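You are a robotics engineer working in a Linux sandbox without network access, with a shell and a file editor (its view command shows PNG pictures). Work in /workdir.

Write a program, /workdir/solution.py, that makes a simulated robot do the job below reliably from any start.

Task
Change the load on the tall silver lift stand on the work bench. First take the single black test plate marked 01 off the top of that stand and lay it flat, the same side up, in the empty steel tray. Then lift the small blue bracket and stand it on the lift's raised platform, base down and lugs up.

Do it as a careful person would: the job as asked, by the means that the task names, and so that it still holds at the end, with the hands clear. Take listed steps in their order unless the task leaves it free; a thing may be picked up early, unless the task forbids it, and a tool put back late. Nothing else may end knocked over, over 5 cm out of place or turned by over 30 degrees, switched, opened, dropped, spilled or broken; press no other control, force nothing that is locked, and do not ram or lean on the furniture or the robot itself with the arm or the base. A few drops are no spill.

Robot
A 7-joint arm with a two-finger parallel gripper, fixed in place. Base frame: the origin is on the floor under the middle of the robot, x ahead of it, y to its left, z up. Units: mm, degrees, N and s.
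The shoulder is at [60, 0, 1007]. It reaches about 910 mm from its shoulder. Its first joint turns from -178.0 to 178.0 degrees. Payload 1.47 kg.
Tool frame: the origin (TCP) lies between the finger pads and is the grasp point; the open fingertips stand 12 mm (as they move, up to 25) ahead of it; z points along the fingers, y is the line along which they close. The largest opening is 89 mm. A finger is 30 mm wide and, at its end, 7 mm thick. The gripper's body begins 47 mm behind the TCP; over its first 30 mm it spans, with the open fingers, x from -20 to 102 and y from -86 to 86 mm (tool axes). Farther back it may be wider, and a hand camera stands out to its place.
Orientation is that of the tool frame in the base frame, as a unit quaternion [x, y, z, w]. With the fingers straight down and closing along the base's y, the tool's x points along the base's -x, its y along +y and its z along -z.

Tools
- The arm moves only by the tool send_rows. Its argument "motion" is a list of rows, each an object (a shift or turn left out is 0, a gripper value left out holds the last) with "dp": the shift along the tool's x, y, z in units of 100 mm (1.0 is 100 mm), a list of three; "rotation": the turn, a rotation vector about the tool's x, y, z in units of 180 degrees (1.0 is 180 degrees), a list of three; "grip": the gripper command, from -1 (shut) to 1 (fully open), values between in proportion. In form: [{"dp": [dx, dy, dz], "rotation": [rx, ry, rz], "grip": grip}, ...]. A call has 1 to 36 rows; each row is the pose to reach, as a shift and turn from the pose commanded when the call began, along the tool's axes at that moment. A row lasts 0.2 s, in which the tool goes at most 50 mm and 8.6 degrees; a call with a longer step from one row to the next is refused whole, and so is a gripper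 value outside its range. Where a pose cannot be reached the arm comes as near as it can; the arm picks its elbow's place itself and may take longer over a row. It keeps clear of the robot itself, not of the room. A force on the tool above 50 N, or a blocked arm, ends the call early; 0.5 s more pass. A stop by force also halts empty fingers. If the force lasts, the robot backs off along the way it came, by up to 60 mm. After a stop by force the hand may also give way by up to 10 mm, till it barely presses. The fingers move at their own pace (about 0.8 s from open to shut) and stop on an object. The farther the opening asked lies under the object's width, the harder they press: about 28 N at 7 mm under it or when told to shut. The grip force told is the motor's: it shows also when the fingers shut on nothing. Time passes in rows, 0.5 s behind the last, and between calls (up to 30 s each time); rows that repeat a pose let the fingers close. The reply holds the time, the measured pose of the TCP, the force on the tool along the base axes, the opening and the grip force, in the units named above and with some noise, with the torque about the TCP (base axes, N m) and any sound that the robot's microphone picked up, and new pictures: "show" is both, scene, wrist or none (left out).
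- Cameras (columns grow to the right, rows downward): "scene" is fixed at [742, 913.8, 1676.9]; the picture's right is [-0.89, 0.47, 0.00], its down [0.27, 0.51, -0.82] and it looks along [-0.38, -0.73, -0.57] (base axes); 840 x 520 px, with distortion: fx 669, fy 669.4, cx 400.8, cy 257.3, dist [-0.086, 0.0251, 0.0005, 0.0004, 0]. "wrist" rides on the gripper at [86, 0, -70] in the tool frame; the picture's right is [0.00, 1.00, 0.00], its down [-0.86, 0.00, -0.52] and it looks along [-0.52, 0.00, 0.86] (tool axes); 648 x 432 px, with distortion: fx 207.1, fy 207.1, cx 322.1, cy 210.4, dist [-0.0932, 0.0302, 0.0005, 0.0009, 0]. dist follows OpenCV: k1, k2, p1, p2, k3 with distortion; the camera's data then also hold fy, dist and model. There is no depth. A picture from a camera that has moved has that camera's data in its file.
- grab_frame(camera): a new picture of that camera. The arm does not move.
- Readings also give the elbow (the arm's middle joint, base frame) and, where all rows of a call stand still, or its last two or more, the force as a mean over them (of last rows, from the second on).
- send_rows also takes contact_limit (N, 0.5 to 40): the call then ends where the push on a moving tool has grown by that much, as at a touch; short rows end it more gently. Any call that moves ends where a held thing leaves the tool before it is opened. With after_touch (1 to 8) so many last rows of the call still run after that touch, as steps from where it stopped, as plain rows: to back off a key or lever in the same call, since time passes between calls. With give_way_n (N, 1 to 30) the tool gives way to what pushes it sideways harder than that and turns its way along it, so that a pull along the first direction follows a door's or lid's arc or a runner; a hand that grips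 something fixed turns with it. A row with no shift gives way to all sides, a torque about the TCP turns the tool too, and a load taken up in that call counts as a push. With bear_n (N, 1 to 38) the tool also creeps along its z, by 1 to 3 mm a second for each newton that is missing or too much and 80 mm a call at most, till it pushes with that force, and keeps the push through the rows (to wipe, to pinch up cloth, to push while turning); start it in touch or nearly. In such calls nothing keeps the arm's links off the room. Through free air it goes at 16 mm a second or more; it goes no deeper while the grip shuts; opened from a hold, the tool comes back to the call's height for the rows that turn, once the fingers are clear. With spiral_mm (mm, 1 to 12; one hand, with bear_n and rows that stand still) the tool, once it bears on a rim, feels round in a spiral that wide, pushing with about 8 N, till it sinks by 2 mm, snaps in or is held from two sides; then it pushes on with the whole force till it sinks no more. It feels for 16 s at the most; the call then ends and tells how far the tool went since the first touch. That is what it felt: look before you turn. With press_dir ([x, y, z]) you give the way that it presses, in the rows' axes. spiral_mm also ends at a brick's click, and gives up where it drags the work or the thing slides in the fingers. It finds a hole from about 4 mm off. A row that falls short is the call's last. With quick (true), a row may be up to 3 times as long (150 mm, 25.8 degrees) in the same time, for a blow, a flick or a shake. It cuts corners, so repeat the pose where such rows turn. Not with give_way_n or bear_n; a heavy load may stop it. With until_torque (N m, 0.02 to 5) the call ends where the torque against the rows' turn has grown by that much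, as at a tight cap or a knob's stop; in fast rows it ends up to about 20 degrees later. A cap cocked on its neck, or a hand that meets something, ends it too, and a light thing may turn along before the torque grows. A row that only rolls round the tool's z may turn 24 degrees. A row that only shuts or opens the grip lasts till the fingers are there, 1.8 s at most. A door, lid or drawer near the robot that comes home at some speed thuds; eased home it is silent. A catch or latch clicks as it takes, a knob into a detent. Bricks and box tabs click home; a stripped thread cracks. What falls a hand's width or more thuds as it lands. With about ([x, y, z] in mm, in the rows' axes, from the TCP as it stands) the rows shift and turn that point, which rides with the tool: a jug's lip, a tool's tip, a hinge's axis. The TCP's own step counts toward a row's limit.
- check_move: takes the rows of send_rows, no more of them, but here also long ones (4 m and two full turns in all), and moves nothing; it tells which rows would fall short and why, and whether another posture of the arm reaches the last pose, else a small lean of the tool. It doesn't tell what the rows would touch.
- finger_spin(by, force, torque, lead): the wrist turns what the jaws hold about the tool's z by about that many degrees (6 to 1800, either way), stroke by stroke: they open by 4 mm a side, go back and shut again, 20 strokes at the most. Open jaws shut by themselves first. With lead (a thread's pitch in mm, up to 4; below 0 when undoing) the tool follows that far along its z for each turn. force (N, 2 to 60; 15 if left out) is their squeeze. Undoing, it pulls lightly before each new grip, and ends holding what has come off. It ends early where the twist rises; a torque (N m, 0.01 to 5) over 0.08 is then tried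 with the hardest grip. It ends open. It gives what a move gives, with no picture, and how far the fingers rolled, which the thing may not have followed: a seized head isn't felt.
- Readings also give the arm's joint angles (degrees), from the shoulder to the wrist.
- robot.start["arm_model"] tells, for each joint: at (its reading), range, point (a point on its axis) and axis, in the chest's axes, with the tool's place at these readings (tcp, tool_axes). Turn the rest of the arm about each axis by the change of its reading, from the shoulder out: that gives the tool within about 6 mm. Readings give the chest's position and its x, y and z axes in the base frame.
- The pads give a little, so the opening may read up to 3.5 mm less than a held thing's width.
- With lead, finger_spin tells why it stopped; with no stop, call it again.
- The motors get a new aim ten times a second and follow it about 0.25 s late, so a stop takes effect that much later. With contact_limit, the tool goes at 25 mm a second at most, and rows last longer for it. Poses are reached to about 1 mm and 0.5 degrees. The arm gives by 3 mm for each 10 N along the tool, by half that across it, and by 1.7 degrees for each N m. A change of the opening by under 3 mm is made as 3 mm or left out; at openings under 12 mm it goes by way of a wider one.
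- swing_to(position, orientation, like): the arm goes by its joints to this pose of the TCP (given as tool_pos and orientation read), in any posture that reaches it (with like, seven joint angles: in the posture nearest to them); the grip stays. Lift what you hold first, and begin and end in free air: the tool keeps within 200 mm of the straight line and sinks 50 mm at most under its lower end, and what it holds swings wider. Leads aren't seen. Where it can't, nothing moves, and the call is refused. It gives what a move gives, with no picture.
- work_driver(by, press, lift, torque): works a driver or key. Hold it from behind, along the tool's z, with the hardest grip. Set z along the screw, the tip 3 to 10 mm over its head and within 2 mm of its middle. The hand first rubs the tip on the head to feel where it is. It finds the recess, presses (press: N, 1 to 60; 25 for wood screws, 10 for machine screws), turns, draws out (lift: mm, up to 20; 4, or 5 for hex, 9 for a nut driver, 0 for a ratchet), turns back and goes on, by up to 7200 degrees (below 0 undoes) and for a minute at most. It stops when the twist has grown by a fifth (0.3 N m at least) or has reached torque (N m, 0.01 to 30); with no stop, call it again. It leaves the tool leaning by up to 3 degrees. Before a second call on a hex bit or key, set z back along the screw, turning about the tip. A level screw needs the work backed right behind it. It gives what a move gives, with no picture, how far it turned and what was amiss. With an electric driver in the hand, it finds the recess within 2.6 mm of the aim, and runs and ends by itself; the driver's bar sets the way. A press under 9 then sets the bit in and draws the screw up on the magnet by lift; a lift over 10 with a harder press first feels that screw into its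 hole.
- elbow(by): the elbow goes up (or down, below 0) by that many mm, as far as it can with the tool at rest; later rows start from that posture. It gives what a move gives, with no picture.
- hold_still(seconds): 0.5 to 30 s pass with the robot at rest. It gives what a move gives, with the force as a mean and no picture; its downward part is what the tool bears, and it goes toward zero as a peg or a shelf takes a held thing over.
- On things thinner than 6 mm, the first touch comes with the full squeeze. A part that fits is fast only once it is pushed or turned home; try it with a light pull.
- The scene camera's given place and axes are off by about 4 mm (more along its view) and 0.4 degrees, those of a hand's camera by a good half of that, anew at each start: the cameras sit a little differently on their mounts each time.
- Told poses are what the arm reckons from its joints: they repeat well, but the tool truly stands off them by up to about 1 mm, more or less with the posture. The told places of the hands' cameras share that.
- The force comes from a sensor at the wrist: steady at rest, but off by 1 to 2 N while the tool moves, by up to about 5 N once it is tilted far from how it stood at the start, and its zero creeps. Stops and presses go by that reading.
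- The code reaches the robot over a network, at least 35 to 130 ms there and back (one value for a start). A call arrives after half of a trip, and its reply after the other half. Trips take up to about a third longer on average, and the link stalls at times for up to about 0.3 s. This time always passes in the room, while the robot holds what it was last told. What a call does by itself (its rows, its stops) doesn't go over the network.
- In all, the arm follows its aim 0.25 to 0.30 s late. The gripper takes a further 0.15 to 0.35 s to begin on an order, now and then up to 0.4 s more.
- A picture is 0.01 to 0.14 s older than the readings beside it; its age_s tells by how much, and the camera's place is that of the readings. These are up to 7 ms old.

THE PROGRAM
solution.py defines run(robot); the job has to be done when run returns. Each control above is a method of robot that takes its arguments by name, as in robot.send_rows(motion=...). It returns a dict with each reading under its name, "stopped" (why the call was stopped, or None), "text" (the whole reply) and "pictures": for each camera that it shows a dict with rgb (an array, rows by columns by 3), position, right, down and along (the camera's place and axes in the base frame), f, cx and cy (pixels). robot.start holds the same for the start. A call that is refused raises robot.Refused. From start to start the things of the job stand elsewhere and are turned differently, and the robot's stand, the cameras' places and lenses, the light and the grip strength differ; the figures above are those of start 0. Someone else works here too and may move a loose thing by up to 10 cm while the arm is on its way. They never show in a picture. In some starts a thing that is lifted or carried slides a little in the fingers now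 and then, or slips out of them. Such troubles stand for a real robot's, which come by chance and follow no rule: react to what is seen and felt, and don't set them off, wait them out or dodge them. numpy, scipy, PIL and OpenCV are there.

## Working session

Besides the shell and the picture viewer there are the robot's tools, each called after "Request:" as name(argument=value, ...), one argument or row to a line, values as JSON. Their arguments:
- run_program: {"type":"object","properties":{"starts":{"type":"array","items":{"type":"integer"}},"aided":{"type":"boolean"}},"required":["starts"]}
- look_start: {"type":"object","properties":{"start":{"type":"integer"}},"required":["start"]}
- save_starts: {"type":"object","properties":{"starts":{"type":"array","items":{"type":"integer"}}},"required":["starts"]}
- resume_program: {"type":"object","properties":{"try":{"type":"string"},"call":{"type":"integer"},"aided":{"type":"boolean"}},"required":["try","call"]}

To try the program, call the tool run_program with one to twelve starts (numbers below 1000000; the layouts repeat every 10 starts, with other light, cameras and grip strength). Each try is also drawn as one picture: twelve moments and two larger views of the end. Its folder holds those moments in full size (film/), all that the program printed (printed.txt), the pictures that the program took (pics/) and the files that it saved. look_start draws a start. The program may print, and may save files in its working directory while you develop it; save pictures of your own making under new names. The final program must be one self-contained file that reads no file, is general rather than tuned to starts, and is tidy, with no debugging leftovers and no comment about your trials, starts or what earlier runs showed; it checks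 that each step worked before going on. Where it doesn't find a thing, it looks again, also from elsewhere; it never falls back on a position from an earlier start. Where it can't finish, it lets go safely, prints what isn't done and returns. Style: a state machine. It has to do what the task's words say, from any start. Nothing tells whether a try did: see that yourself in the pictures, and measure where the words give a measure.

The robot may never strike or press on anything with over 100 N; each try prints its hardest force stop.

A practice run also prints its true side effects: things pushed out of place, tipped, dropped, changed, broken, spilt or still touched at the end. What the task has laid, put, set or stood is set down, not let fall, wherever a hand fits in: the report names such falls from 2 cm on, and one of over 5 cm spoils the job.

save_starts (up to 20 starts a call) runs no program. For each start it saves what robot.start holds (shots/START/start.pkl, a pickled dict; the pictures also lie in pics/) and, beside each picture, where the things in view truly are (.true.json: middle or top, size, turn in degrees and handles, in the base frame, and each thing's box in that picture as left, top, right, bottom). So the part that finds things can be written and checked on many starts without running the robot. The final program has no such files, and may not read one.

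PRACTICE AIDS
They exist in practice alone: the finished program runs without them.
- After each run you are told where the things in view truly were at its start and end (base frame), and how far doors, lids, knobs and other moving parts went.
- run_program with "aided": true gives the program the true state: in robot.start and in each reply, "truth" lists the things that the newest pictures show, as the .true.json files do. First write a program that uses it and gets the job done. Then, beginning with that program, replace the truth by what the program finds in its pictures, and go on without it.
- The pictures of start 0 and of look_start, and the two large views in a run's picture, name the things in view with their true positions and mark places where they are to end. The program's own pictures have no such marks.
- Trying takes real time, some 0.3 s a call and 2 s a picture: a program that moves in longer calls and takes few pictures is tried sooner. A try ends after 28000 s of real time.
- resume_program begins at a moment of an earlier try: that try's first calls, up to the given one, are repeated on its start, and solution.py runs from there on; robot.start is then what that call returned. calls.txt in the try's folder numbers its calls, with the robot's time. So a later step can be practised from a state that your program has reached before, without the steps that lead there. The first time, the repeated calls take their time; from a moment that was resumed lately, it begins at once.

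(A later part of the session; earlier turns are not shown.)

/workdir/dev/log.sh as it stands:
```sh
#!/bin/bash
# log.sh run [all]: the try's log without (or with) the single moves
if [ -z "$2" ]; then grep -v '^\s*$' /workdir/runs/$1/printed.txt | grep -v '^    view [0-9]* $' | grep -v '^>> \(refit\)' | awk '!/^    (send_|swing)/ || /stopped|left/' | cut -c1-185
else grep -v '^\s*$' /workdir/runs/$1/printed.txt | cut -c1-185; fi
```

```bash
cd /workdir && cat dev/p4_motion.py
```

```text
# ---------------------------------------------------------------- moving and looking

class Setback(Exception):
    """A step did not work out; the state machine tries it another way."""


class Dropped(Setback):
    pass


class Rig:
    """The robot, with what it holds: planned moves, the gripper and the cameras."""
    TRAVEL_GAP = 12.0
    LIGHT_TOUCH = 1.0          # the lift's platform sinks under about twice this force

    def __init__(self, robot):
        self.robot, self.reading = robot, robot.start
        self.arm = Arm(robot.start)
        self.room = Room(self.arm.shoulder)
        self.held = self.grip = None
        self.way_out = []
        self.offsets = []
        camera = View(robot.start['pictures']['wrist'])
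        self.camera = shift(*camera.origin)
        self.camera[:3, :3] = camera.axes.T
        self.camera = np.linalg.inv(self.pose) @ self.camera

    @property
    def pose(self):
        pose = shift(*self.reading['tool_pos'])
        pose[:3, :3] = Rotation.from_quat(self.reading['orientation']).as_matrix()
        return pose

    @property
    def joints(self):
        return np.array(self.reading['joint angles'], float)

    @property
    def opening(self):
        return float(np.clip(self.reading['opening'], 0, FULL_OPENING))

    @property
    def held_pose(self):
        return self.pose @ np.linalg.inv(self.grip.tool)

    def call(self, control, **arguments):
        """Runs a control and tells why it stopped early, if it did."""
        try:
            self.reading = getattr(self.robot, control)(**arguments)
        except self.robot.Refused as refusal:
            raise Setback(f'{control} was refused: {refusal}') from None
        stopped = self.reading['stopped']
        if self.held and (self.opening < self.grip.width - 6 or 'left the tool' in (stopped or '')):
            raise Dropped(f'{self.held.name} left the fingers')
        return stopped

    def rows(self, poses):
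        steps = (difference(self.pose, pose) for pose in poses)
        return [{'dp': (move / 100).tolist(), 'rotation': (spin / 180).tolist()} for move, spin in steps]

    def glide(self, target, step=40.0):
        """Goes straight to a pose, starting and ending gently, by at most step mm a row."""
        length, angle = distance(self.pose, target)
        count = int(np.pi / 2 * max(length / step, angle / 8)) + 1
        if count > 36:
            self.glide(between(self.pose, target, [0.5])[0], step)
            return self.glide(target, step)
        shares = (1 - np.cos(np.pi * np.arange(1, count + 1) / count)) / 2
        stopped = self.call('send_rows', motion=self.rows(between(self.pose, target, shares)))
        if not close(self.pose, target, 6, 3):
            raise Setback(f'a move fell short: {stopped}')

    def reach(self, target, step):
        """Goes to a pose unless the tool is there, and once more if it ends a little off."""
        for _ in range(2):
            if not close(self.pose, target, 1.0, 0.6):
                self.glide(target, step)

    def feel(self, target, step):
        """Goes slowly toward a pose; True if something is touched on the way, twice at the same place."""
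        start, touch = self.pose, None
        for _ in range(12):
            count = int(np.clip(np.ceil(distance(self.pose, target)[0] / step), 1, 36))
            poses = between(self.pose, target, np.arange(1, count + 1) / count)
            if not self.call('send_rows', motion=self.rows(poses), contact_limit=self.LIGHT_TOUCH):
                return False
            if touch is not None and close(touch, self.pose, 2.0, 2):
                break
            touch, step = self.pose, min(step, 1.5)
            back = (start - target)[:3, 3]
            self.glide(shift(*3 * back / max(np.linalg.norm(back), 1e-6)) @ touch)
        return True

    def set_opening(self, opening):
        if abs(opening - self.opening) > 1:
            self.call('send_rows', motion=[{'grip': 2 * opening / FULL_OPENING - 1}] * 2)

    def in_reach(self, poses):
        return 'every row is in reach' in self.robot.check_move(motion=self.rows(poses))['text']

    def view(self, picture, offset=(0, 0, 0), margin=9):
        """A picture as a view with the hand masked out."""
        view = View(picture, offset)
        view.hide(finger_shape(self.opening) + hand_shape(self.opening)[:3], self.pose, margin)
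        return view

    def look(self):
        """A new view from the hand camera. Also measures how a held load now sits in the fingers."""
        picture = self.robot.grab_frame(camera='wrist')['pictures']['wrist']
        if not self.held and self.opening > 84 and len(self.offsets) < 5:
            offset = mount_offset(picture, self.pose, self.opening)
            if offset is not None:
                self.offsets.append(offset)
        view = self.view(picture, np.median(self.offsets, axis=0), 3) if self.offsets else self.view(picture)
        if self.held:
            fit = fit_outline(self.held.shape, np.linalg.inv(self.grip.tool), [view.within(self.pose)],
                              self.held.cue, BETWEEN_PADS, 14)
            if fit.good(0.8, 0.2):
                self.grip = replace(self.grip, tool=np.linalg.inv(fit.pose))
            view.hide(self.held.shape, self.held_pose, 5)
        self.room.note(view)
        return view

    def look_from_outside(self):
        return self.view(self.robot.grab_frame(camera='scene')['pictures']['scene'])

    def hand_gaps(self, tools, opening):
        points, radii = hand_spheres(round(opening, 1))
        return self.room.clearance(apply(tools, points), radii)

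    def postures(self, chains):
        """For each chain of poses, the best posture in which the arm can go along it, as cost and first joints."""
        seeds = self.arm.seeds(chains[:, 0])
        poses = np.repeat(chains, seeds.shape[1], 0)
        first, usable = self.arm.solve(poses[:, 0], seeds.reshape(-1, 7), 24)
        costs = abs(first - self.joints).max(1) / 200
        joints = first.copy()
        for index in range(chains.shape[1]):
            if not usable.any():
                break
            solved, reached = self.arm.solve(poses[usable, index], joints[usable], 7)
            centres, radii = self.arm.spheres(solved)
            off_column = np.linalg.norm((centres - self.arm.shoulder)[:, :4, :2], axis=-1) > 135
            reached &= (off_column | (centres[:, :4, 2] > self.arm.shoulder[2] + 160)).all(1)
            reached &= (self.room.clearance(centres, radii) > 10) & (abs(solved - joints[usable]).max(1) < 70)
            costs[usable] += self.arm.strain(solved).sum(1) / 2
            joints[usable] = solved
            usable[usable] = reached
        costs = np.where(usable, costs, np.inf).reshape(seeds.shape[:2])
        return costs.min(1), first.reshape(seeds.shape)[np.arange(len(chains)), costs.argmin(1)]

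    def is_clear(self, postures):
        """Whether the arm, the hand and what it holds keep clear of the room along a path."""
        tools = self.arm.forward(postures)[0]
        gaps = self.hand_gaps(tools, np.round(self.opening))
        gaps = np.minimum(gaps, self.room.clearance(*self.arm.spheres(postures)))
        if self.held:
            points = np.vstack(self.held.shape + [filled(self.held.shape[0], 12)])
            gaps = np.minimum(gaps, self.room.clearance(apply(tools @ np.linalg.inv(self.grip.tool), points), 0))
        return gaps.min() > min(self.TRAVEL_GAP, gaps[0] - 1, gaps[-1] - 1)

    def straight_path(self, poses, joints):
        """The postures on straight ways through poses, or None where they are out of reach or not clear."""
        steps = []
        for start, end in zip(poses, poses[1:]):
            length, angle = distance(start, end)
            steps.extend(between(start, end, np.linspace(0, 1, int(max(length / 20, angle / 7)) + 2)))
        path = self.arm.follow(steps, joints)
        return path if path is not None and self.is_clear(path) else None

    def leave(self):
        """Backs out of the place where the hand last worked."""
        while self.way_out:
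            self.glide(self.way_out.pop(0), 25.0)

    def travel(self, target, gate, joints, then=()):
        """Goes to a target, if need be by way of its gate in the given posture, so that the poses then can follow."""
        self.leave()
        here = self.pose
        risen = shift(z=max(0.0, BENCH_Z + 200 - here[2, 3])) @ here
        middle = between(risen, gate, [0.5])[0]
        middle[:2, 3] = self.arm.shoulder[:2] + polar(380, heading(middle[:3, 3] - self.arm.shoulder))
        middle[2, 3] = BENCH_Z + 420
        for route in ([target], [gate, target], [risen, gate, target], [risen, middle, gate, target]):
            path = self.straight_path([here] + route, self.joints)
            natural = path is not None and (self.held or abs(path[-1] - joints).max() < 70)
            if natural and self.in_reach(route + list(then)):
                for pose in route:
                    if not close(self.pose, pose, 2, 1):
                        self.glide(pose)
                return
        if risen[2, 3] > here[2, 3] + 1:
            if self.straight_path([here, risen], self.joints) is None:
                raise Setback('there is no clear way up')
            self.glide(risen)
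        self.swing(gate, joints, middle)
        if not self.in_reach([target] + list(then)):
            raise Setback('the arm cannot get there')
        if not close(self.pose, target, 2, 1):
            self.glide(target)

    def swing(self, pose, joints, by_way_of):
        """Changes posture by the joints; directly if that is clear, else with a stop high over the bench."""
        high = shift(*by_way_of[:3, 3]) @ leaning(heading(by_way_of[:3, 3] - self.arm.shoulder), 25)
        high_joints = self.postures(high[None, None])[1][0]
        for stops in ([(pose, joints)], [(high, high_joints), (pose, joints)]):
            corners = [self.joints] + [stop[1] for stop in stops]
            if not all(self.is_clear(np.linspace(start, end, 40)) for start, end in zip(corners, corners[1:])):
                continue
            try:
                for stop, like in stops:
                    self.call('swing_to', position=stop[:3, 3].tolist(), like=like.tolist(),
                              orientation=Rotation.from_matrix(stop[:3, :3]).as_quat().tolist())
            except Dropped:
                raise
            except Setback:
                continue
            if distance(self.pose, pose)[0] < 8:
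                return
        raise Setback('there is no clear way there')

    def visit(self, poses, costs):
        """Goes to the cheapest of some poses in free air that it can get to, and tells which, or None."""
        poses = np.array(poses)
        strain, joints = self.postures(poses[:, None])
        costs = np.where(self.hand_gaps(poses, FULL_OPENING) > 25, strain + costs, np.inf)
        for index in [index for index in np.argsort(costs)[:3] if np.isfinite(costs[index])]:
            gate = shift(z=max(0.0, BENCH_Z + 200 - poses[index][2, 3])) @ poses[index]
            try:
                self.travel(poses[index], gate, joints[index])
                return index
            except Dropped:
                raise
            except Setback:
                continue
        return None


# ---------------------------------------------------------------- planning grips

@dataclass
class Work:
    """A pose of the tool at a load, for picking it up or putting it down."""
    tool: np.ndarray
    grip: Grip
    cost: float
    goal: np.ndarray = None        # the pose in which the load is to be put
    joints: np.ndarray = None      # the posture at its gate


def workable(rig, works, limit):
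    """The cheapest of the works for which the hand has room and the arm a posture, with their whole cost."""
    works = sorted((work for work in works if work.tool[2, 2] < 0.3 and abs(work.tool[2, 1]) < 0.6),
                   key=lambda work: work.cost)
    found = []
    for first in range(0, len(works), 60):
        batch = [work for work in works[first:first + 60]
                 if rig.hand_gaps(work.tool, work.grip.opening) > 0.2
                 and rig.room.clearance(apply(work.tool, np.vstack(finger_shape(work.grip.width))), 0) > 0.2]
        if batch:
            costs, joints = rig.postures(np.array([(*rig.room.approach(work.tool), work.tool) for work in batch]))
            found += [replace(work, cost=work.cost + cost, joints=posture)
                      for work, cost, posture in zip(batch, costs, joints) if np.isfinite(cost)]
        if len(found) >= limit:
            break
    return sorted(found, key=lambda work: work.cost)[:limit]


def touchdown(load, goal, grip):
    """The tool's pose at which the load, or the fingertips that reach past it, come down at a goal."""
    tool = goal @ grip.tool
    return shift(z=max(0.0, lowest(load.shape, goal) - lowest(finger_shape(grip.width), tool)) + 0.5) @ tool


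def destinations(rig, load):
    """Lists of (pose, cost) where the load may be put: where it belongs, then places for a new grip."""
    yield load.goals(rig.room)
    spots = rig.room.free_spots(load.pose[:3, 3] * (1, 1, 0) + (0, 0, BENCH_Z))
    for lies in load.halfway_lies():
        yield [(shift(*spot[:2]) @ resting(load.shape, turn('z', yaw) @ lie, BENCH_Z), 0.3 * rank + abs(lie[0, 2]))
               for rank, spot in enumerate(spots) for lie in lies
               for yaw in heading(spot - rig.arm.shoulder) + np.arange(0, 360, 45)]


def plan_pick(rig, load):
    """The best grip on the load with which it can also be put where it belongs, or else a step nearer to that."""
    for thin_things in (True, False):
        rig.room.update(load.shape, load.pose, thin_things)
        picks = workable(rig, [Work(load.pose @ grip.tool, grip, grip.cost + 2 * grip.failures)
                               for grip in load.grips], 80)
        for goals in destinations(rig, load):
            places = workable(rig, [Work(touchdown(load, goal, pick.grip), pick.grip, pick.cost + cost)
                                    for pick in picks for goal, cost in goals
                                    if abs((goal @ pick.grip.tool)[2, 1]) < 0.1], 25)
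            if places:
                return next(pick for pick in picks if pick.grip is places[0].grip)
    raise Setback(f'there is no way to grip {load.name}')


def plan_place(rig, load, avoid):
    """Where to put the held load, as (work, whether that is where it belongs); not in the poses to avoid."""
    rig.room.update(load.shape, load.pose)
    for stage, goals in enumerate(destinations(rig, load)):
        works = [Work(touchdown(load, goal, rig.grip), rig.grip,
                      cost + 2 * sum(close(goal, pose, 15, 15) for pose in avoid), goal)
                 for goal, cost in goals if abs((goal @ rig.grip.tool)[2, 1]) < 0.1]
        places = workable(rig, works, 25)
        if places:
            return places[0], stage == 0
    raise Setback(f'there is no way to put {load.name} down')
```

```bash
cd /workdir && cat dev/p5_job.py; cat dev/dbg.py
```

```text
# ---------------------------------------------------------------- the job

class State(Enum):
    SURVEY = auto()        # find the lift, with the plate on it, and the tray
    SEARCH = auto()        # look over the bench for the load
    INSPECT = auto()       # look at it closely
    PICK = auto()
    PLACE = auto()
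    FIND_TRAY = auto()     # the tray is not under the held plate
    CHECK = auto()         # see that the load lies where it was put
    REVIEW = auto()        # see that both loads are still in place
    GIVE_UP = auto()
    DONE = auto()


class Job:
    TRIES = {State.SURVEY: 6, State.SEARCH: 8, State.INSPECT: 60, State.PICK: 25, State.PLACE: 30,
             State.FIND_TRAY: 8, State.REVIEW: 4}
    # Pairs of places high over the bench: azimuth from straight toward the bench, and radius.
    LOOKOUTS = [[(-14, 360), (14, 360)], [(-30, 400), (0, 310)], [(28, 400), (-4, 420)], [(-55, 400), (-22, 330)]]

    def __init__(self, robot):
        self.rig = Rig(robot)
        self.room = self.rig.room
        self.plate, self.bracket = Plate(), Bracket()
        self.to_do = [self.plate, self.bracket]
        self.handled = set()       # loads that the fingers have closed on
        self.set_down = set()      # loads last let go of where they belong
        self.leads = {self.plate: [], self.bracket: []}
        self.failed_goals = []
        self.tray_stayed = False   # a second search found the tray in the same place
        self.reviewed = False
        self.tries = dict.fromkeys(State, 0)
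        self.trouble = None

        for picture in robot.start['pictures'].values():
            self.room.note(self.rig.view(picture))
        self.facing = self.room.bench_azimuth()
        self.room.forget()

    @property
    def load(self):
        return self.to_do[0]

    def run(self):
        state = State.SURVEY
        while state is not State.DONE:
            self.tries[state] += 1
            if self.tries[state] > self.TRIES.get(state, np.inf):
                state = State.GIVE_UP
            try:
                state = getattr(self, state.name.lower())()
            except Setback as setback:
                self.trouble = setback
                print(f'{state.name}: {setback}')
                state = self.after_setback(state, setback)

    def after_setback(self, state, setback):
        if isinstance(setback, Dropped):
            pose, self.rig.held = self.rig.held_pose, None
            self.leads[self.load] = [self.room.lift[:3, 3]] * self.room.at_lift(pose) + [(*pose[:2, 3], BENCH_Z)]
            return State.INSPECT
        if state in (State.PICK, State.CHECK):
            self.leads[self.load] = [self.load.pose[:3, 3]]
            return State.PLACE if self.rig.held else State.INSPECT
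        return state

    # ------------------------------------------------------------ looking

    def overview(self, attempt):
        """Views of the whole bench from high up; other ones at each attempt."""
        rig, views = self.rig, []
        now = heading(rig.pose[:3, 3] - self.room.shoulder) - self.facing
        tilts = (15, 25, 5) if rig.held else (40, 30, 50)
        for azimuth, radius in sorted(self.LOOKOUTS[attempt % len(self.LOOKOUTS)], key=lambda at: abs(at[0] - now)):
            place = shift(*self.room.shoulder[:2] + polar(radius, self.facing + azimuth), BENCH_Z + 470)
            if rig.visit([place @ leaning(self.facing + azimuth / 2, tilt) for tilt in tilts], [0, 2, 2]) is not None:
                if not rig.held:
                    rig.set_opening(FULL_OPENING)
                views.append(rig.look())
        if not views:
            raise Setback('no place to look from can be reached')
        return views

    def close_views(self, spot):
        """Two views of a spot from near by, from different directions."""
        rig, views = self.rig, []
        outward = heading(spot - self.room.shoulder)
        poses, costs = [], []
        for azimuth, tilt, away in itertools.product(range(-90, 91, 30), (0, 15, 35, 50, 65, 80), (210, 300)):
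            camera = leaning(outward + azimuth, tilt) @ rig.camera
            camera[:3, 3] = spot - away * camera[:3, 2]
            poses.append(camera @ np.linalg.inv(rig.camera))
            costs.append(abs(azimuth) / 120 + abs(tilt - 31) / 40 + (away - 210) / 60)
        directions = (np.array(poses) @ rig.camera)[:, :3, 2]
        for _ in range(2):
            chosen = rig.visit(poses, costs)
            if chosen is None:
                raise Setback('no place to look from can be reached')
            rig.set_opening(FULL_OPENING)
            views.append(rig.look())
            costs = costs + 10 * (directions @ directions[chosen] > np.cos(np.radians(25)))
        return views

    def spot_tray(self, views, middle, reach):
        pose = find_rectangle(TRAY_SHAPE, TRAY_SIZE, [BENCH_Z + TRAY_RIM], views, 'yellow', SLIDING, middle, reach)
        if pose is not None:
            self.room.tray = pose
        return pose is not None

    def refit_tray(self, views):
        """Follows the tray in new views; False if it is not to be seen in them."""
        fit = fit_outline(TRAY_SHAPE, self.room.tray, views, 'yellow', SLIDING, 12)
        if not fit.good(0.8, 0.15):
            return self.spot_tray(views, self.room.tray[:3, 3], 260)
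        self.room.tray = fit.pose
        return True

    def refit_platform(self, view):
        fit = fit_outline(PLATFORM_SHAPE, self.room.lift, [view], 'colour', LEVEL)
        if not fit.good(0.7, 0.5):
            raise Setback("the lift's platform is not to be seen in its raised place")
        self.room.set_lift(fit.pose)

    def refit_load(self, freedom):
        """Measures the load again in a new view, and tells how far it was off."""
        load = self.load
        fit = fit_outline(load.shape, load.pose, [self.rig.look()], load.cue, freedom, 12)
        if not fit.good(0.65):
            raise Setback(f'{load.name} is not where it was')
        error, load.pose = distance(load.pose, fit.pose)[0], fit.pose
        if load is self.plate and load not in self.handled:
            self.room.set_lift(load.pose @ shift(z=-PLATE_THICK / 2))
        return error

    # ------------------------------------------------------------ states

    def survey(self):
        views = self.overview(self.tries[State.SURVEY] - 1)
        plate, levels = self.plate, BENCH_Z + PLATFORM_HEIGHT + PLATE_THICK + np.array([-10, 0, 10])
        pose = find_rectangle(plate.shape, plate.size, levels, views, plate.cue, LEVEL,
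                              self.room.shoulder[:2] + polar(620, self.facing), 340)
        if pose is not None:
            plate.pose = pose
            self.room.set_lift(pose @ shift(z=-PLATE_THICK / 2))
            self.facing = heading(pose[:3, 3] - self.room.shoulder)
        middle = self.room.shoulder[:2] + polar(400, self.facing)
        if not self.spot_tray(views, middle, 500):
            self.spot_tray([self.rig.look_from_outside()], middle, 500)
        if plate.pose is None or self.room.tray is None:
            raise Setback('the test plate or the tray is not to be seen')
        self.leads[self.bracket] = self.bracket.leads(views, self.room)[:1]
        return State.PICK

    def search(self):
        self.rig.leave()
        self.room.forget()
        views = self.overview(self.tries[State.SEARCH] - 1)
        self.refit_tray(views)
        leads = []
        for spot in self.load.leads(views, self.room):
            if len(leads) < 3 and all(np.linalg.norm(spot - other) > 70 for other in leads):
                leads.append(spot)
        if self.load in self.handled:
            leads.insert(1, self.room.lift[:3, 3])
        self.leads[self.load] = leads
        return State.INSPECT

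    def inspect(self):
        load = self.load
        if load is self.plate and load not in self.handled:
            return State.SURVEY
        if not self.leads[load]:
            return State.SEARCH
        spot = np.array(self.leads[load].pop(0))
        views = self.close_views(spot)
        if self.room.tray_margin(spot[None])[0] > -80:
            self.refit_tray(views)
        pose = load.recognise(views, spot, self.room)
        if pose is None:
            raise Setback(f'{load.name} is not there')
        load.pose = pose
        if np.linalg.norm(pose[:2, 3] - spot[:2]) > 45:
            self.leads[load].insert(0, pose[:3, 3])
            return State.INSPECT
        return self.next_load() if load in self.set_down and load.is_placed(self.room) else State.PICK

    def pick(self):
        rig, load = self.rig, self.load
        work = plan_pick(rig, load)
        grip = work.grip
        grip.failures += 1
        gate, hover = self.room.approach(work.tool)
        at_lift = self.room.at_lift(work.tool)
        rig.travel(gate if at_lift else hover, gate, work.joints, then=[hover, work.tool])
        rig.set_opening(grip.opening)
        if at_lift:
            self.refit_load(SLIDING)
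            rig.way_out = [gate]
        for _ in range(3):
            rig.reach(self.room.approach(load.pose @ grip.tool)[1], 25.0)
            if self.refit_load(LEVEL if at_lift and load is self.plate else SLIDING) < 4:
                break

        tool = load.pose @ grip.tool
        gate, hover = self.room.approach(tool)
        rig.reach(hover, 10.0)
        rig.way_out = [hover, gate] if at_lift else [hover]
        if not rig.feel(between(hover, tool, [0.4])[0], 4.0):
            rig.feel(tool, 2.0)
        if not close(rig.pose, tool, 2.5, 2):
            raise Setback(f'the fingers met something on their way to {load.name}')

        self.handled.add(load)
        self.set_down.discard(load)
        self.reviewed = False
        rig.set_opening(0)
        if abs(rig.opening - grip.width + 0.5) > 3.5:
            rig.set_opening(grip.opening)
            raise Setback(f'the fingers did not close on {load.name}')
        rig.held, rig.grip = load, replace(grip, tool=np.linalg.inv(load.pose) @ rig.pose)
        grip.failures -= 1
        rig.glide(rig.way_out.pop(0), 8.0)
        rig.leave()
        return State.PLACE

    def place(self):
        rig, room, load = self.rig, self.room, self.load
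        work, final = plan_place(rig, load, self.failed_goals)
        self.failed_goals.append(work.goal)
        gate, hover = room.approach(work.tool)
        at_lift = room.at_lift(work.tool)
        rig.travel(gate if at_lift else hover, gate, work.joints, then=[hover, work.tool])
        if not at_lift:
            rig.way_out = [hover]
            rig.feel(shift(z=30) @ work.tool, 5.0)

        view, goal = rig.look(), work.goal
        if final:
            seat = np.linalg.inv(load.seat(room)) @ goal
            if at_lift:
                self.refit_platform(view)
            elif not (self.refit_tray([view]) or self.tray_stayed):
                self.failed_goals.pop()
                return State.FIND_TRAY
            goal = load.seat(room) @ seat
        tool = touchdown(load, goal, rig.grip)
        if not close(tool, work.tool, 15, 8):
            self.failed_goals.pop()
            return State.PLACE

        gate, hover = room.approach(tool)
        rig.way_out = [gate] if at_lift else [hover]
        rig.reach(hover if at_lift else shift(z=30) @ tool, 20.0)
        rig.way_out = [hover, gate] if at_lift else [hover]
        if not (rig.feel(shift(z=9) @ tool, 3.0) or rig.feel(shift(z=-8) @ tool, 1.0)):
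            raise Setback(f'nothing bears {load.name} there')
        if rig.pose[2, 3] - tool[2, 3] > 12:
            raise Setback(f'{load.name} met something on its way down')
        self.failed_goals.pop()

        load.pose, rig.held = goal, None
        rig.set_opening(rig.grip.opening)
        if final:
            self.set_down.add(load)
        return State.CHECK

    def find_tray(self):
        before = self.room.tray
        self.rig.leave()
        if not (self.refit_tray([self.rig.look()]) or self.refit_tray([self.rig.look_from_outside()])
                or self.spot_tray(self.overview(self.tries[State.FIND_TRAY] - 1), before[:3, 3], 450)):
            raise Setback('the tray is not to be seen')
        self.tray_stayed = distance(before, self.room.tray)[0] < 5
        return State.PLACE

    def check(self):
        rig, load, views = self.rig, self.load, []
        while rig.way_out:
            rig.glide(rig.way_out.pop(0), 15.0 if views else 8.0)
            views.append(rig.look())
        fit = fit_outline(load.shape, load.pose, views, load.cue, LEVEL if len(views) > 1 else SLIDING, 12)
        if not fit.good():
            raise Setback(f'{load.name} does not lie as it was put')
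        load.pose = fit.pose
        if load not in self.set_down:
            return State.PICK
        if load is self.plate and not (shows_mark(views[0], load.pose) and self.refit_tray(views)):
            raise Setback('the plate is not seen face up in the tray')
        return self.next_load() if load.is_placed(self.room) else State.PICK

    def next_load(self):
        self.to_do.pop(0)
        if self.to_do:
            return State.INSPECT
        return State.DONE if self.reviewed else State.REVIEW

    def review(self):
        views = self.overview(self.tries[State.REVIEW] - 1)
        self.refit_tray(views)
        self.reviewed = True
        for load in (self.plate, self.bracket):
            fit = fit_outline(load.shape, load.pose, views, load.cue, SLIDING, 3)
            if not (fit.good(0.6) and close(fit.pose, load.pose, 10, 15) and load.is_placed(self.room)):
                self.to_do.append(load)
                self.leads[load] = [load.pose[:3, 3]]
        return State.INSPECT if self.to_do else State.DONE

    def give_up(self):
        """Puts down what is held, on the bare bench if it can, and backs away."""
        rig = self.rig
        try:
            rig.leave()
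            if rig.held:
                self.put_aside()
            rig.glide(shift(z=max(0.0, BENCH_Z + 200 - rig.pose[2, 3])) @ rig.pose)
        except Setback as setback:
            print(f'GIVE_UP: {setback}')
        for load in self.to_do:
            print(f'Not done: {load.task}. Last trouble: {self.trouble}')
        return State.DONE

    def put_aside(self):
        rig = self.rig
        for spot in self.room.free_spots(rig.pose[:3, 3]):
            over = shift(*spot + (0, 0, 110) - rig.pose[:3, 3]) @ rig.pose
            if rig.straight_path([rig.pose, over], rig.joints) is not None and rig.in_reach([over]):
                rig.glide(over)
                break
        if not self.room.over_bench(rig.held_pose):
            raise Setback(f'there is no safe place to let go of {rig.held.name}')
        for _ in range(10):
            if rig.feel(shift(z=-60) @ rig.pose, 2.0):
                rig.held = None
                return rig.set_opening(rig.grip.opening)
        raise Setback(f'nothing bears {rig.held.name}')


def run(robot):
    Job(robot).run()


# ================================================================ DEV ONLY
import time as _time, traceback as _tb
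np.set_printoptions(precision=1, suppress=True, linewidth=170)
TRUTH = {}; LAST = {'n': 0, 'state': []}
import pickle as _pk
def _platen():
    return (TRUTH.get('lift platen') or {}).get('now')
_look = Rig.look
def _new_look(rig):
    g0 = rig.grip; v = _look(rig); LAST['n'] += 1; job = LAST['job']
    print(f"    view {LAST['n']:03d}", '' if not rig.held else f"held {_desc(rig.held_pose)} change {np.round(difference(g0.tool, rig.grip.tool), 1).tolist()}" + _tr('black test plate' if rig.held is job.plate else 'small blue bracket'))
    _pk.dump(dict(pic=LAST['pic'], tool=rig.pose, opening=rig.opening, held=rig.held and rig.held.name, held_pose=rig.held and rig.held_pose, grip0=g0 and g0.tool,
                  offsets=list(rig.offsets), truth=dict(TRUTH), state=list(LAST['state']), lift=rig.room.lift, tray=rig.room.tray,
                  plate=job.plate.pose, bracket=job.bracket.pose), open(f"v_{LAST['n']:03d}.pkl", 'wb'))
    return v
Rig.look = _new_look
class _Spy:
    def __init__(s, robot):
        s.r = robot; s.start = robot.start; s.Refused = robot.Refused; s.note(robot.start)
    def note(s, rep):
        for t in rep.get('truth') or []: TRUTH[t['name']] = t
        return rep
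    def __getattr__(s, name):
        def f(**k):
            rep = s.note(getattr(s.r, name)(**k))
            if name == 'check_move':
                if 'every row' not in rep['text']: print('    check:', rep['text'][:150])
            elif name == 'grab_frame': LAST['pic'] = rep['pictures'][k['camera']]; LAST['camera'] = k['camera']
            else: print(f"    {name[:5]} n={len(k.get('motion', []))} t={rep['time_s']} p={rep['tool_pos']} F={rep['wrist_force']} w={rep['opening']} J={np.round(rep['joint angles']).astype(int).tolist()} L={_platen()} {(rep['stopped'] or '')[:50]}")
            return rep
        return f
def _desc(T): return f"{T[:3,3]} yaw {heading(T[:3,0]):.1f} slope {slope(T):.1f}"
def _tr(n):
    t = TRUTH.get(n); return '' if not t else f" TRUE {t.get('centre', t.get('top'))} {t.get('yaw')} tilt {t.get('tilt')} {t.get('foot_top_z')}"
def _wrap(name):
    old = getattr(Job, name)
    def new(self, *a):
        t0 = _time.process_time(); name.startswith('refit') or print(f'>> {name}'); LAST['state'].append(name)
        try: return old(self, *a)
        finally:
            LAST['state'].pop()
            l = self.to_do[0] if self.to_do else self.bracket
            if name in ('check', 'inspect') and l is self.bracket and l.pose is None: l = self.plate
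            if l.pose is not None and name not in ('refit_tray', 'refit_platform'): print(f'<< {name} cpu {_time.process_time()-t0:.1f} {l.name} {_desc(l.pose)}' + _tr('black test plate' if l is self.plate else 'small blue bracket'))
            if name in ('survey', 'refit_platform', 'refit_tray', 'find_tray') and self.room.tray is not None and self.room.lift is not None: print('   tray', _desc(self.room.tray), _tr('parts tray'), 'lift', _desc(self.room.lift))
    setattr(Job, name, new)
for _n in 'survey search inspect pick place check review give_up find_tray refit_load refit_platform refit_tray'.split(): _wrap(_n)
_pp = plan_pick
def plan_pick(rig, load):
    w = _pp(rig, load); z = w.tool[:3, 2]
    print(f'   PLAN pick az {heading(w.tool[:3,0]+z):.0f} tilt {np.degrees(np.arctan2(w.tool[2,0], -z[2])):.0f} width {w.grip.width} at {w.grip.tool[:3,3]} cost {w.cost:.2f} J {w.joints.round()}'); return w
_pl = plan_place
def plan_place(rig, load, avoid):
    w, f = _pl(rig, load, avoid); z = w.tool[:3, 2]
    print(f'   PLAN place final {f} {w.tool[:3,3]} az {heading(w.tool[:3,0]+z):.0f} tilt {np.degrees(np.arctan2(w.tool[2,0], -z[2])):.0f} cost {w.cost:.2f} J {w.joints.round()}'); return w, f
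_fo = fit_outline
def fit_outline(shape, pose, views, cue, freedom, reach=8.0):
    import sys
    f = _fo(shape, pose, views, cue, freedom, reach); who = sys._getframe(1).f_code.co_name
    if who not in ('mount_offset', '<listcomp>', 'match_bracket', 'find_rectangle'): print(f'      fit {who} {cue} support {f.support:.2f} seen {f.seen:.2f} moved {np.round(distance(pose, f.pose), 1)}')
    return f
_mb = match_bracket
def match_bracket(views, spot, z):
    r = _mb(views, spot, z); print(f'      match_bracket {r[0]:.2f} {_desc(r[1])}'); return r
def run(robot):
    job = LAST['job'] = Job(_Spy(robot))
    try: job.run()
    finally: print('\n' * 60, 'END', {k.name: v for k, v in job.tries.items() if v}, 'todo', [l.name for l in job.to_do], ' ' * 3000)
```

```bash
cd /workdir && dev/log.sh 011_start7 | head -220
```

```text
>> survey
<< survey cpu 4.6 the test plate [ 493.9  478.1 1217.1] yaw 47.5 slope 0.0 TRUE [491.0, 478.0, 1216.0] -43.0 tilt 0 [1213.0, 1218.0]
   tray [291.9 268.6 900. ] yaw 53.1 slope 0.0  TRUE [290.0, 266.0, 903.0] 53.0 tilt None None lift [ 493.9  478.1 1214.6] yaw 47.5 slope 0.0
>> pick
   PLAN pick az 48 tilt 35 width 80.0 at [-2.   0.   6.7] cost 1.29 J [ 48. -13.  -0.  96.  -0.  62.   0.]
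      fit refit_load colour support 0.90 seen 1.00 moved [2.2 1.4]
<< refit_load cpu 0.2 the test plate [ 492.   477.1 1217.1] yaw 46.1 slope 0.0 TRUE [491.0, 478.0, 1216.0] -43.0 tilt 0 [1213.0, 1218.0]
      fit refit_load colour support 1.00 seen 1.00 moved [1.7 0.5]
<< refit_load cpu 0.2 the test plate [ 491.5  477.4 1215.6] yaw 46.6 slope 0.0 TRUE [491.0, 478.0, 1216.0] -43.0 tilt 0 [1213.0, 1218.0]
    send_ n=7 t=30.3 p=[490.5, 476.7, 1251.8] F=[1.1, 1.3, 1.1] w=42.4 J=[41, 12, 9, 70, -4, 64, 4] L=99.9 stopped in row 6: the held thing left the tool; th
<< pick cpu 2.1 the test plate [ 491.5  477.4 1215.6] yaw 46.6 slope 0.0 TRUE [491.0, 479.0, 1216.0] -44.0 tilt 0 [1213.0, 1218.0]
PICK: the test plate left the fingers
>> inspect
      fit recognise colour support 0.92 seen 1.00 moved [0.1 0.3]
<< inspect cpu 1.4 the test plate [ 491.9  478.5 1215.6] yaw 46.4 slope 0.0 TRUE [491.0, 479.0, 1216.0] -44.0 tilt 0 [1213.0, 1218.0]
>> pick
   PLAN pick az 46 tilt 35 width 80.0 at [-2.   0.   6.7] cost 1.41 J [ 49. -13.  -0.  96.  -2.  62.   3.]
      fit refit_load colour support 0.99 seen 1.00 moved [0.3 0.6]
<< refit_load cpu 0.1 the test plate [ 492.2  478.5 1215.6] yaw 45.8 slope 0.0 TRUE [491.0, 479.0, 1216.0] -44.0 tilt 0 [1213.0, 1218.0]
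      fit refit_load colour support 0.99 seen 1.00 moved [0.5 0.4]
<< refit_load cpu 0.1 the test plate [ 491.9  478.6 1215.9] yaw 46.2 slope 0.0 TRUE [491.0, 479.0, 1216.0] -44.0 tilt 0 [1213.0, 1218.0]
    send_ n=7 t=54.8 p=[490.8, 477.4, 1252.3] F=[0.9, 1.5, 1.4] w=69.2 J=[38, 12, 13, 69, -5, 64, 4] L=99.3 stopped in row 7: the held thing left the tool; th
<< pick cpu 1.7 the test plate [ 491.9  478.6 1215.9] yaw 46.2 slope 0.0 TRUE [490.0, 479.0, 1215.0] -43.0 tilt 0 [1213.0, 1218.0]
PICK: the test plate left the fingers
>> inspect
      fit recognise colour support 0.97 seen 1.00 moved [0.2 0. ]
<< inspect cpu 1.3 the test plate [ 491.7  478.4 1215.6] yaw 46.0 slope 0.0 TRUE [490.0, 479.0, 1215.0] -43.0 tilt 0 [1213.0, 1218.0]
>> pick
   PLAN pick az 46 tilt 35 width 80.0 at [-2.   0.   6.7] cost 1.41 J [ 49. -13.  -0.  96.  -2.  62.   3.]
      fit refit_load colour support 0.98 seen 1.00 moved [0.3 0.4]
<< refit_load cpu 0.1 the test plate [ 491.9  478.5 1215.6] yaw 45.5 slope 0.0 TRUE [490.0, 479.0, 1215.0] -43.0 tilt 0 [1213.0, 1218.0]
      fit refit_load colour support 0.97 seen 1.00 moved [0.9 0.7]
<< refit_load cpu 0.1 the test plate [ 491.3  478.4 1214.9] yaw 46.2 slope 0.0 TRUE [490.0, 479.0, 1215.0] -43.0 tilt 0 [1213.0, 1218.0]
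<< pick cpu 1.7 the test plate [ 491.3  478.4 1214.9] yaw 46.2 slope 0.0 TRUE [406.0, 388.0, 1255.0] -44.0 tilt 2 [1252.0, 1259.0]
>> place
   PLAN place final True [289.8 269.9 924.8] az -37 tilt 35 cost 0.62 J [ 59. -20.  10. 120. -30.  90. 108.]
    send_ n=17 t=86.2 p=[382.5, 363.5, 1211.9] F=[0.8, 0.9, 1.3] w=0.0 J=[28, -22, 20, 111, -3, 56, 19] L=99.3 stopped in row 5: the held thing left the tool; th
<< place cpu 0.2 the test plate [ 491.3  478.4 1214.9] yaw 46.2 slope 0.0 TRUE [393.0, 381.0, 902.0] -34.0 tilt 0 [900.0, 905.0]
PLACE: the test plate left the fingers
>> inspect
      fit refit_tray yellow support 1.00 seen 0.41 moved [4.5 0.4]
   tray [288.7 265.5 900. ] yaw 52.6 slope 0.0  TRUE [290.0, 266.0, 903.0] 53.0 tilt None None lift [ 491.5  477.4 1213.1] yaw 46.6 slope 0.0
      fit recognise colour support 1.00 seen 1.00 moved [0.1 0. ]
<< inspect cpu 1.7 the test plate [393.7 380.8 902.5] yaw 56.0 slope 0.0 TRUE [393.0, 381.0, 902.0] -34.0 tilt 0 [900.0, 905.0]
>> pick
   PLAN pick az -34 tilt 0 width 80.0 at [ 0.   0.  13.3] cost 4.39 J [49.  6. -0. 90.  0. 85. 83.]
      fit refit_load colour support 1.00 seen 1.00 moved [0.1 0. ]
<< refit_load cpu 0.1 the test plate [393.7 380.9 902.5] yaw 56.1 slope 0.0 TRUE [393.0, 381.0, 902.0] -34.0 tilt 0 [900.0, 905.0]
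    send_ n=20 t=117.0 p=[393.7, 381.1, 927.5] F=[0.0, 0.1, 0.7] w=85.5 J=[45, 9, 4, 112, -1, 58, 83] L=99.3 stopped in row 16: the force on the tool changed b
    send_ n=11 t=119.2 p=[393.8, 381.1, 927.6] F=[0.0, -0.1, 0.4] w=85.5 J=[45, 9, 4, 112, -1, 58, 83] L=99.3 stopped in row 4: the force on the tool changed by
<< pick cpu 1.2 the test plate [393.7 380.9 902.5] yaw 56.1 slope 0.0 TRUE [393.0, 381.0, 902.0] -34.0 tilt 0 [900.0, 905.0]
PICK: the fingers met something on their way to the test plate
>> inspect
      fit refit_tray yellow support 0.88 seen 0.38 moved [1.2 0.7]
   tray [289.7 265.  900. ] yaw 53.4 slope 0.0  TRUE [290.0, 266.0, 903.0] 53.0 tilt None None lift [ 491.5  477.4 1213.1] yaw 46.6 slope 0.0
      fit recognise colour support 1.00 seen 1.00 moved [0.1 0.1]
<< inspect cpu 1.8 the test plate [393.6 380.8 902.5] yaw 56.1 slope 0.0 TRUE [393.0, 381.0, 902.0] -34.0 tilt 0 [900.0, 905.0]
>> pick
   PLAN pick az 146 tilt 0 width 80.0 at [ 0.   0.  13.3] cost 4.38 J [ 49.   6.  -0.  90.   0.  85. -97.]
      fit refit_load colour support 1.00 seen 1.00 moved [0.9 0. ]
<< refit_load cpu 0.1 the test plate [394.1 381.5 902.5] yaw 56.1 slope 0.0 TRUE [393.0, 381.0, 902.0] -34.0 tilt 0 [900.0, 905.0]
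    send_ n=20 t=154.0 p=[394.2, 381.8, 927.4] F=[0.1, 0.3, 0.6] w=85.5 J=[47, 9, 2, 112, 0, 58, -97] L=99.3 stopped in row 16: the force on the tool changed b
    send_ n=11 t=156.2 p=[393.4, 381.4, 927.5] F=[0.1, 0.3, 0.7] w=85.5 J=[47, 9, 2, 112, 0, 58, -97] L=99.3 stopped in row 4: the force on the tool changed by
<< pick cpu 1.3 the test plate [394.1 381.5 902.5] yaw 56.1 slope 0.0 TRUE [393.0, 381.0, 902.0] -34.0 tilt 0 [900.0, 905.0]
PICK: the fingers met something on their way to the test plate
>> inspect
      fit refit_tray yellow support 0.87 seen 0.34 moved [1.1 0. ]
   tray [290.4 264.2 900. ] yaw 53.4 slope 0.0  TRUE [290.0, 266.0, 903.0] 53.0 tilt None None lift [ 491.5  477.4 1213.1] yaw 46.6 slope 0.0
      fit recognise colour support 1.00 seen 1.00 moved [0.2 0. ]
<< inspect cpu 1.5 the test plate [394.  380.2 902.5] yaw 56.1 slope 0.0 TRUE [393.0, 381.0, 902.0] -34.0 tilt 0 [900.0, 905.0]
>> pick
   PLAN pick az 146 tilt -15 width 80.0 at [-0.  -4.8 16.7] cost 4.83 J [ 56.   5.  -0.  92. -15.  83. -89.]
      fit refit_load colour support 1.00 seen 1.00 moved [1.7 0.2]
<< refit_load cpu 0.1 the test plate [394.  381.9 902.5] yaw 56.2 slope 0.0 TRUE [393.0, 381.0, 902.0] -34.0 tilt 0 [900.0, 905.0]
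    send_ n=20 t=180.3 p=[398.0, 379.0, 927.8] F=[0.1, -0.1, 1.4] w=85.5 J=[51, 9, 3, 114, -18, 58, -82] L=99.3 stopped in row 18: the force on the tool changed b
    send_ n=8 t=182.4 p=[398.1, 379.2, 927.9] F=[0.6, 0.0, 1.5] w=85.5 J=[51, 9, 3, 114, -18, 58, -82] L=99.3 stopped in row 4: the force on the tool changed by
<< pick cpu 1.0 the test plate [394.  381.9 902.5] yaw 56.2 slope 0.0 TRUE [393.0, 381.0, 902.0] -34.0 tilt 0 [900.0, 905.0]
PICK: the fingers met something on their way to the test plate
>> inspect
      fit refit_tray yellow support 0.89 seen 0.39 moved [2.  0.5]
   tray [288.8 265.4 900. ] yaw 52.9 slope 0.0  TRUE [290.0, 266.0, 903.0] 53.0 tilt None None lift [ 491.5  477.4 1213.1] yaw 46.6 slope 0.0
      fit recognise colour support 1.00 seen 1.00 moved [0.2 0. ]
<< inspect cpu 1.7 the test plate [393.6 380.7 902.5] yaw 56.0 slope 0.0 TRUE [393.0, 381.0, 902.0] -34.0 tilt 0 [900.0, 905.0]
>> pick
   PLAN pick az -34 tilt 15 width 80.0 at [-0.  -4.8 16.7] cost 5.02 J [ 56.   5.  -0.  92. -15.  84.  91.]
      fit refit_load colour support 1.00 seen 1.00 moved [0.4 0. ]
<< refit_load cpu 0.1 the test plate [393.7 381.  902.5] yaw 56.1 slope 0.0 TRUE [393.0, 381.0, 902.0] -34.0 tilt 0 [900.0, 905.0]
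    send_ n=20 t=217.3 p=[398.1, 378.5, 927.8] F=[0.6, 0.0, 1.6] w=85.5 J=[51, 9, 3, 113, -18, 58, 98] L=99.3 stopped in row 18: the force on the tool changed b
    send_ n=8 t=219.4 p=[397.9, 378.5, 928.1] F=[0.6, 0.2, 1.4] w=85.5 J=[51, 9, 3, 114, -18, 58, 98] L=99.3 stopped in row 4: the force on the tool changed by
<< pick cpu 1.3 the test plate [393.7 381.  902.5] yaw 56.1 slope 0.0 TRUE [393.0, 381.0, 902.0] -34.0 tilt 0 [900.0, 905.0]
PICK: the fingers met something on their way to the test plate
>> inspect
      fit refit_tray yellow support 0.95 seen 0.35 moved [0.7 0.1]
   tray [288.1 265.8 900. ] yaw 52.8 slope 0.0  TRUE [290.0, 266.0, 903.0] 53.0 tilt None None lift [ 491.5  477.4 1213.1] yaw 46.6 slope 0.0
      fit recognise colour support 1.00 seen 1.00 moved [0.8 0.3]
<< inspect cpu 1.4 the test plate [393.1 380.7 902.5] yaw 56.1 slope 0.0 TRUE [393.0, 381.0, 902.0] -34.0 tilt 0 [900.0, 905.0]
>> pick
   PLAN pick az 56 tilt 30 width 80.0 at [ 3.4  0.  18.7] cost 5.54 J [ 48. -16.  -0. 123.   6.  43. -12.]
      fit refit_load colour support 1.00 seen 1.00 moved [0.9 0.2]
<< refit_load cpu 0.1 the test plate [393.7 381.4 902.5] yaw 55.9 slope 0.0 TRUE [393.0, 381.0, 902.0] -34.0 tilt 0 [900.0, 905.0]
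<< pick cpu 1.0 the test plate [393.7 381.4 902.5] yaw 55.9 slope 0.0 TRUE [393.0, 381.0, 966.0] -34.0 tilt 0 [963.0, 969.0]
>> place
   PLAN place final True [284.8 268.  925.9] az 143 tilt 30 cost 0.59 J [  47.  -20.  -13.  118.   24.   92. -110.]
    send_ n=18 t=247.3 p=[355.2, 342.8, 987.3] F=[0.9, 1.4, -0.9] w=29.2 J=[94, -27, -48, 141, 0, 35, -43] L=99.3 stopped in row 8: the held thing left the tool; th
<< place cpu 0.2 the test plate [393.7 381.4 902.5] yaw 55.9 slope 0.0 TRUE [372.0, 379.0, 914.0] -40.0 tilt 16 [900.0, 927.0]
PLACE: the test plate left the fingers
>> inspect
      fit refit_tray yellow support 0.62 seen 0.85 moved [2.  0.3]
   tray [288.1 265.8 900. ] yaw 52.8 slope 0.0  TRUE [290.0, 266.0, 903.0] 53.0 tilt None None lift [ 491.5  477.4 1213.1] yaw 46.6 slope 0.0
<< inspect cpu 1.8 the test plate [371.8 378.7 915.1] yaw 49.7 slope 15.6 TRUE [372.0, 379.0, 914.0] -40.0 tilt 16 [900.0, 927.0]
>> pick
   PLAN pick az 46 tilt -0 width 80.0 at [-1.2  0.   4.3] cost 1.07 J [53.  3.  0. 93. -4. 85.  3.]
      fit refit_load colour support 0.97 seen 1.00 moved [2.2 0.6]
<< refit_load cpu 0.1 the test plate [373.2 380.4 915.1] yaw 50.3 slope 15.6 TRUE [372.0, 379.0, 914.0] -40.0 tilt 16 [900.0, 927.0]
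<< pick cpu 1.3 the test plate [373.2 380.4 915.1] yaw 50.3 slope 15.6 TRUE [368.0, 383.0, 976.0] -40.0 tilt 17 [962.0, 991.0]
>> place
   PLAN place final True [287.1 264.9 922.6] az 53 tilt 15 cost 0.37 J [ 49. -38.  -0. 133.   1.  69.  -5.]
      fit look colour support 0.58 seen 0.74 moved [5.1 3.4]
    view 031 held [288.7 266.3 948.6] yaw 53.0 slope 0.3 change [[0.0, 0.0, -0.0], [0.0, 0.0, -0.0]] TRUE [287.0, 266.0, 946.0] -37.0 tilt 5 [940.0, 952.0]
      fit refit_tray yellow support 1.00 seen 0.57 moved [2.6 0.5]
   tray [290.7 265.5 900. ] yaw 53.2 slope 0.0  TRUE [290.0, 266.0, 903.0] 53.0 tilt None None lift [ 491.5  477.4 1213.1] yaw 46.6 slope 0.0
    send_ n=18 t=285.3 p=[289.5, 264.6, 923.7] F=[0.4, 0.9, 0.7] w=80.0 J=[52, -32, -4, 158, -1, 38, -4] L=99.3 stopped in row 11: the force on the tool changed b
    send_ n=13 t=287.8 p=[289.4, 264.7, 923.6] F=[0.7, 0.5, 0.1] w=80.0 J=[52, -32, -4, 158, -1, 38, -4] L=99.3 stopped in row 5: the force on the tool changed by
<< place cpu 0.3 the test plate [290.7 265.5 905.5] yaw 53.2 slope 0.0 TRUE [289.0, 265.0, 906.0] -37.0 tilt 0 [904.0, 909.0]
>> check
      fit check colour support 1.00 seen 1.00 moved [1.1 0.9]
      fit refit_tray yellow support 1.00 seen 0.86 moved [0.4 0. ]
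   tray [291.  265.7 900. ] yaw 53.3 slope 0.0  TRUE [290.0, 266.0, 903.0] 53.0 tilt None None lift [ 491.5  477.4 1213.1] yaw 46.6 slope 0.0
<< check cpu 0.1 the test plate [290.4 264.4 905.5] yaw 52.4 slope 0.0 TRUE [289.0, 265.0, 906.0] -37.0 tilt 0 [904.0, 909.0]
>> inspect
      match_bracket 0.43 [568.8 805.2 930.9] yaw 12.8 slope 131.4
<< inspect cpu 1.9 the test plate [290.4 264.4 905.5] yaw 52.4 slope 0.0 TRUE [289.0, 265.0, 906.0] -37.0 tilt 0 [904.0, 909.0]
INSPECT: the blue bracket is not there
>> inspect
<< inspect cpu 0.0 the test plate [290.4 264.4 905.5] yaw 52.4 slope 0.0 TRUE [289.0, 265.0, 906.0] -37.0 tilt 0 [904.0, 909.0]
>> search
      fit refit_tray yellow support 1.00 seen 1.00 moved [3.2 0.3]
   tray [291.8 268.8 900. ] yaw 53.0 slope 0.0  TRUE [290.0, 266.0, 903.0] 53.0 tilt None None lift [ 491.5  477.4 1213.1] yaw 46.6 slope 0.0
>> inspect
<< inspect cpu 0.6 the test plate [290.4 264.4 905.5] yaw 52.4 slope 0.0 TRUE [289.0, 265.0, 906.0] -37.0 tilt 0 [904.0, 909.0]
INSPECT: no place to look from can be reached
>> inspect
<< inspect cpu 0.0 the test plate [290.4 264.4 905.5] yaw 52.4 slope 0.0 TRUE [289.0, 265.0, 906.0] -37.0 tilt 0 [904.0, 909.0]
>> search
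      fit refit_tray yellow support 1.00 seen 1.00 moved [0.5 0. ]
   tray [291.6 269.2 900. ] yaw 53.0 slope 0.0  TRUE [290.0, 266.0, 903.0] 53.0 tilt None None lift [ 491.5  477.4 1213.1] yaw 46.6 slope 0.0
>> inspect
      match_bracket 0.83 [473.  -53.1 900. ] yaw 118.8 slope 0.0
<< inspect cpu 1.3 the blue bracket [473.  -53.1 900. ] yaw 118.8 slope 0.0 TRUE [472.0, -52.0, 919.0] -61.0 tilt 0 [900.0, 938.0]
>> pick
   PLAN pick az -61 tilt 35 width 28 at [ 4.5 -0.  31.9] cost 1.73 J [  7. -25.   2. 126. -34.  69.  80.]
      fit refit_load yellow support 0.97 seen 1.00 moved [1.3 0.3]
<< refit_load cpu 0.1 the blue bracket [472.3 -51.9 900. ] yaw 118.5 slope 0.0 TRUE [472.0, -52.0, 919.0] -61.0 tilt 0 [900.0, 938.0]
<< pick cpu 1.0 the blue bracket [472.3 -51.9 900. ] yaw 118.5 slope 0.0 TRUE [472.0, -52.0, 982.0] -62.0 tilt 0 [963.0, 1001.0]
>> place
   PLAN place final True [ 488.5  473.7 1246.5] az 47 tilt 35 cost 0.56 J [ 49. -12.  -0.  91.  -1.  67.   2.]
      fit look yellow support 0.96 seen 0.46 moved [5.6 0.1]
    view 042 held [ 406.3  388.4 1248.7] yaw -133.4 slope 0.4 change [[2.4, -0.0, -5.0], [-0.0, 0.1, 0.0]] TRUE [405.0, 388.0, 1268.0] 47.0 tilt 4 [1247.0, 1289.0]
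      fit refit_platform colour support 0.96 seen 1.00 moved [1.5 1.8]
   tray [291.6 269.2 900. ] yaw 53.0 slope 0.0  TRUE [290.0, 266.0, 903.0] 53.0 tilt None None lift [ 492.3  477.9 1214.2] yaw 44.8 slope 0.0
    send_ n=18 t=358.3 p=[488.3, 473.1, 1253.1] F=[0.9, 1.1, 0.9] w=27.9 J=[55, 11, -8, 70, 0, 64, 3] L=99.2 stopped in row 12: the force on the tool changed b
    send_ n=11 t=360.6 p=[488.3, 473.3, 1252.7] F=[0.7, 1.2, 0.8] w=27.9 J=[55, 11, -8, 70, 0, 64, 3] L=99.1 stopped in row 5: the force on the tool changed by
<< place cpu 0.3 the blue bracket [ 492.3  477.9 1214.2] yaw -135.2 slope 0.0 TRUE [491.0, 478.0, 1231.0] 45.0 tilt 0 [1213.0, 1250.0]
>> check
      fit check yellow support 0.80 seen 1.00 moved [1.5 0.4]
<< check cpu 0.2 the blue bracket [ 492.1  477.2 1213. ] yaw -134.7 slope 0.0 TRUE [491.0, 478.0, 1231.0] 45.0 tilt 0 [1213.0, 1250.0]
>> review
      fit refit_tray yellow support 1.00 seen 1.00 moved [0.5 0. ]
   tray [291.9 268.7 900. ] yaw 53.0 slope 0.0  TRUE [290.0, 266.0, 903.0] 53.0 tilt None None lift [ 492.3  477.9 1214.2] yaw 44.8 slope 0.0
      fit review colour support 1.00 seen 1.00 moved [3.  0.4]
      fit review yellow support 0.57 seen 1.00 moved [0.5 0.9]
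<< review cpu 0.4 the blue bracket [ 492.1  477.2 1213. ] yaw -134.7 slope 0.0 TRUE [491.0, 478.0, 1231.0] 45.0 tilt 0 [1213.0, 1250.0]
>> inspect
      match_bracket 0.77 [ 492.3  478.1 1214.2] yaw 44.8 slope 0.0
<< inspect cpu 1.4 the blue bracket [ 492.3  478.1 1214.2] yaw 44.8 slope 0.0 TRUE [491.0, 478.0, 1231.0] 45.0 tilt 0 [1213.0, 1250.0]
 END {'SURVEY': 1, 'SEARCH': 2, 'INSPECT': 14, 'PICK': 10, 'PLACE': 4, 'CHECK': 2, 'REVIEW': 1} todo []                                                                                  
```

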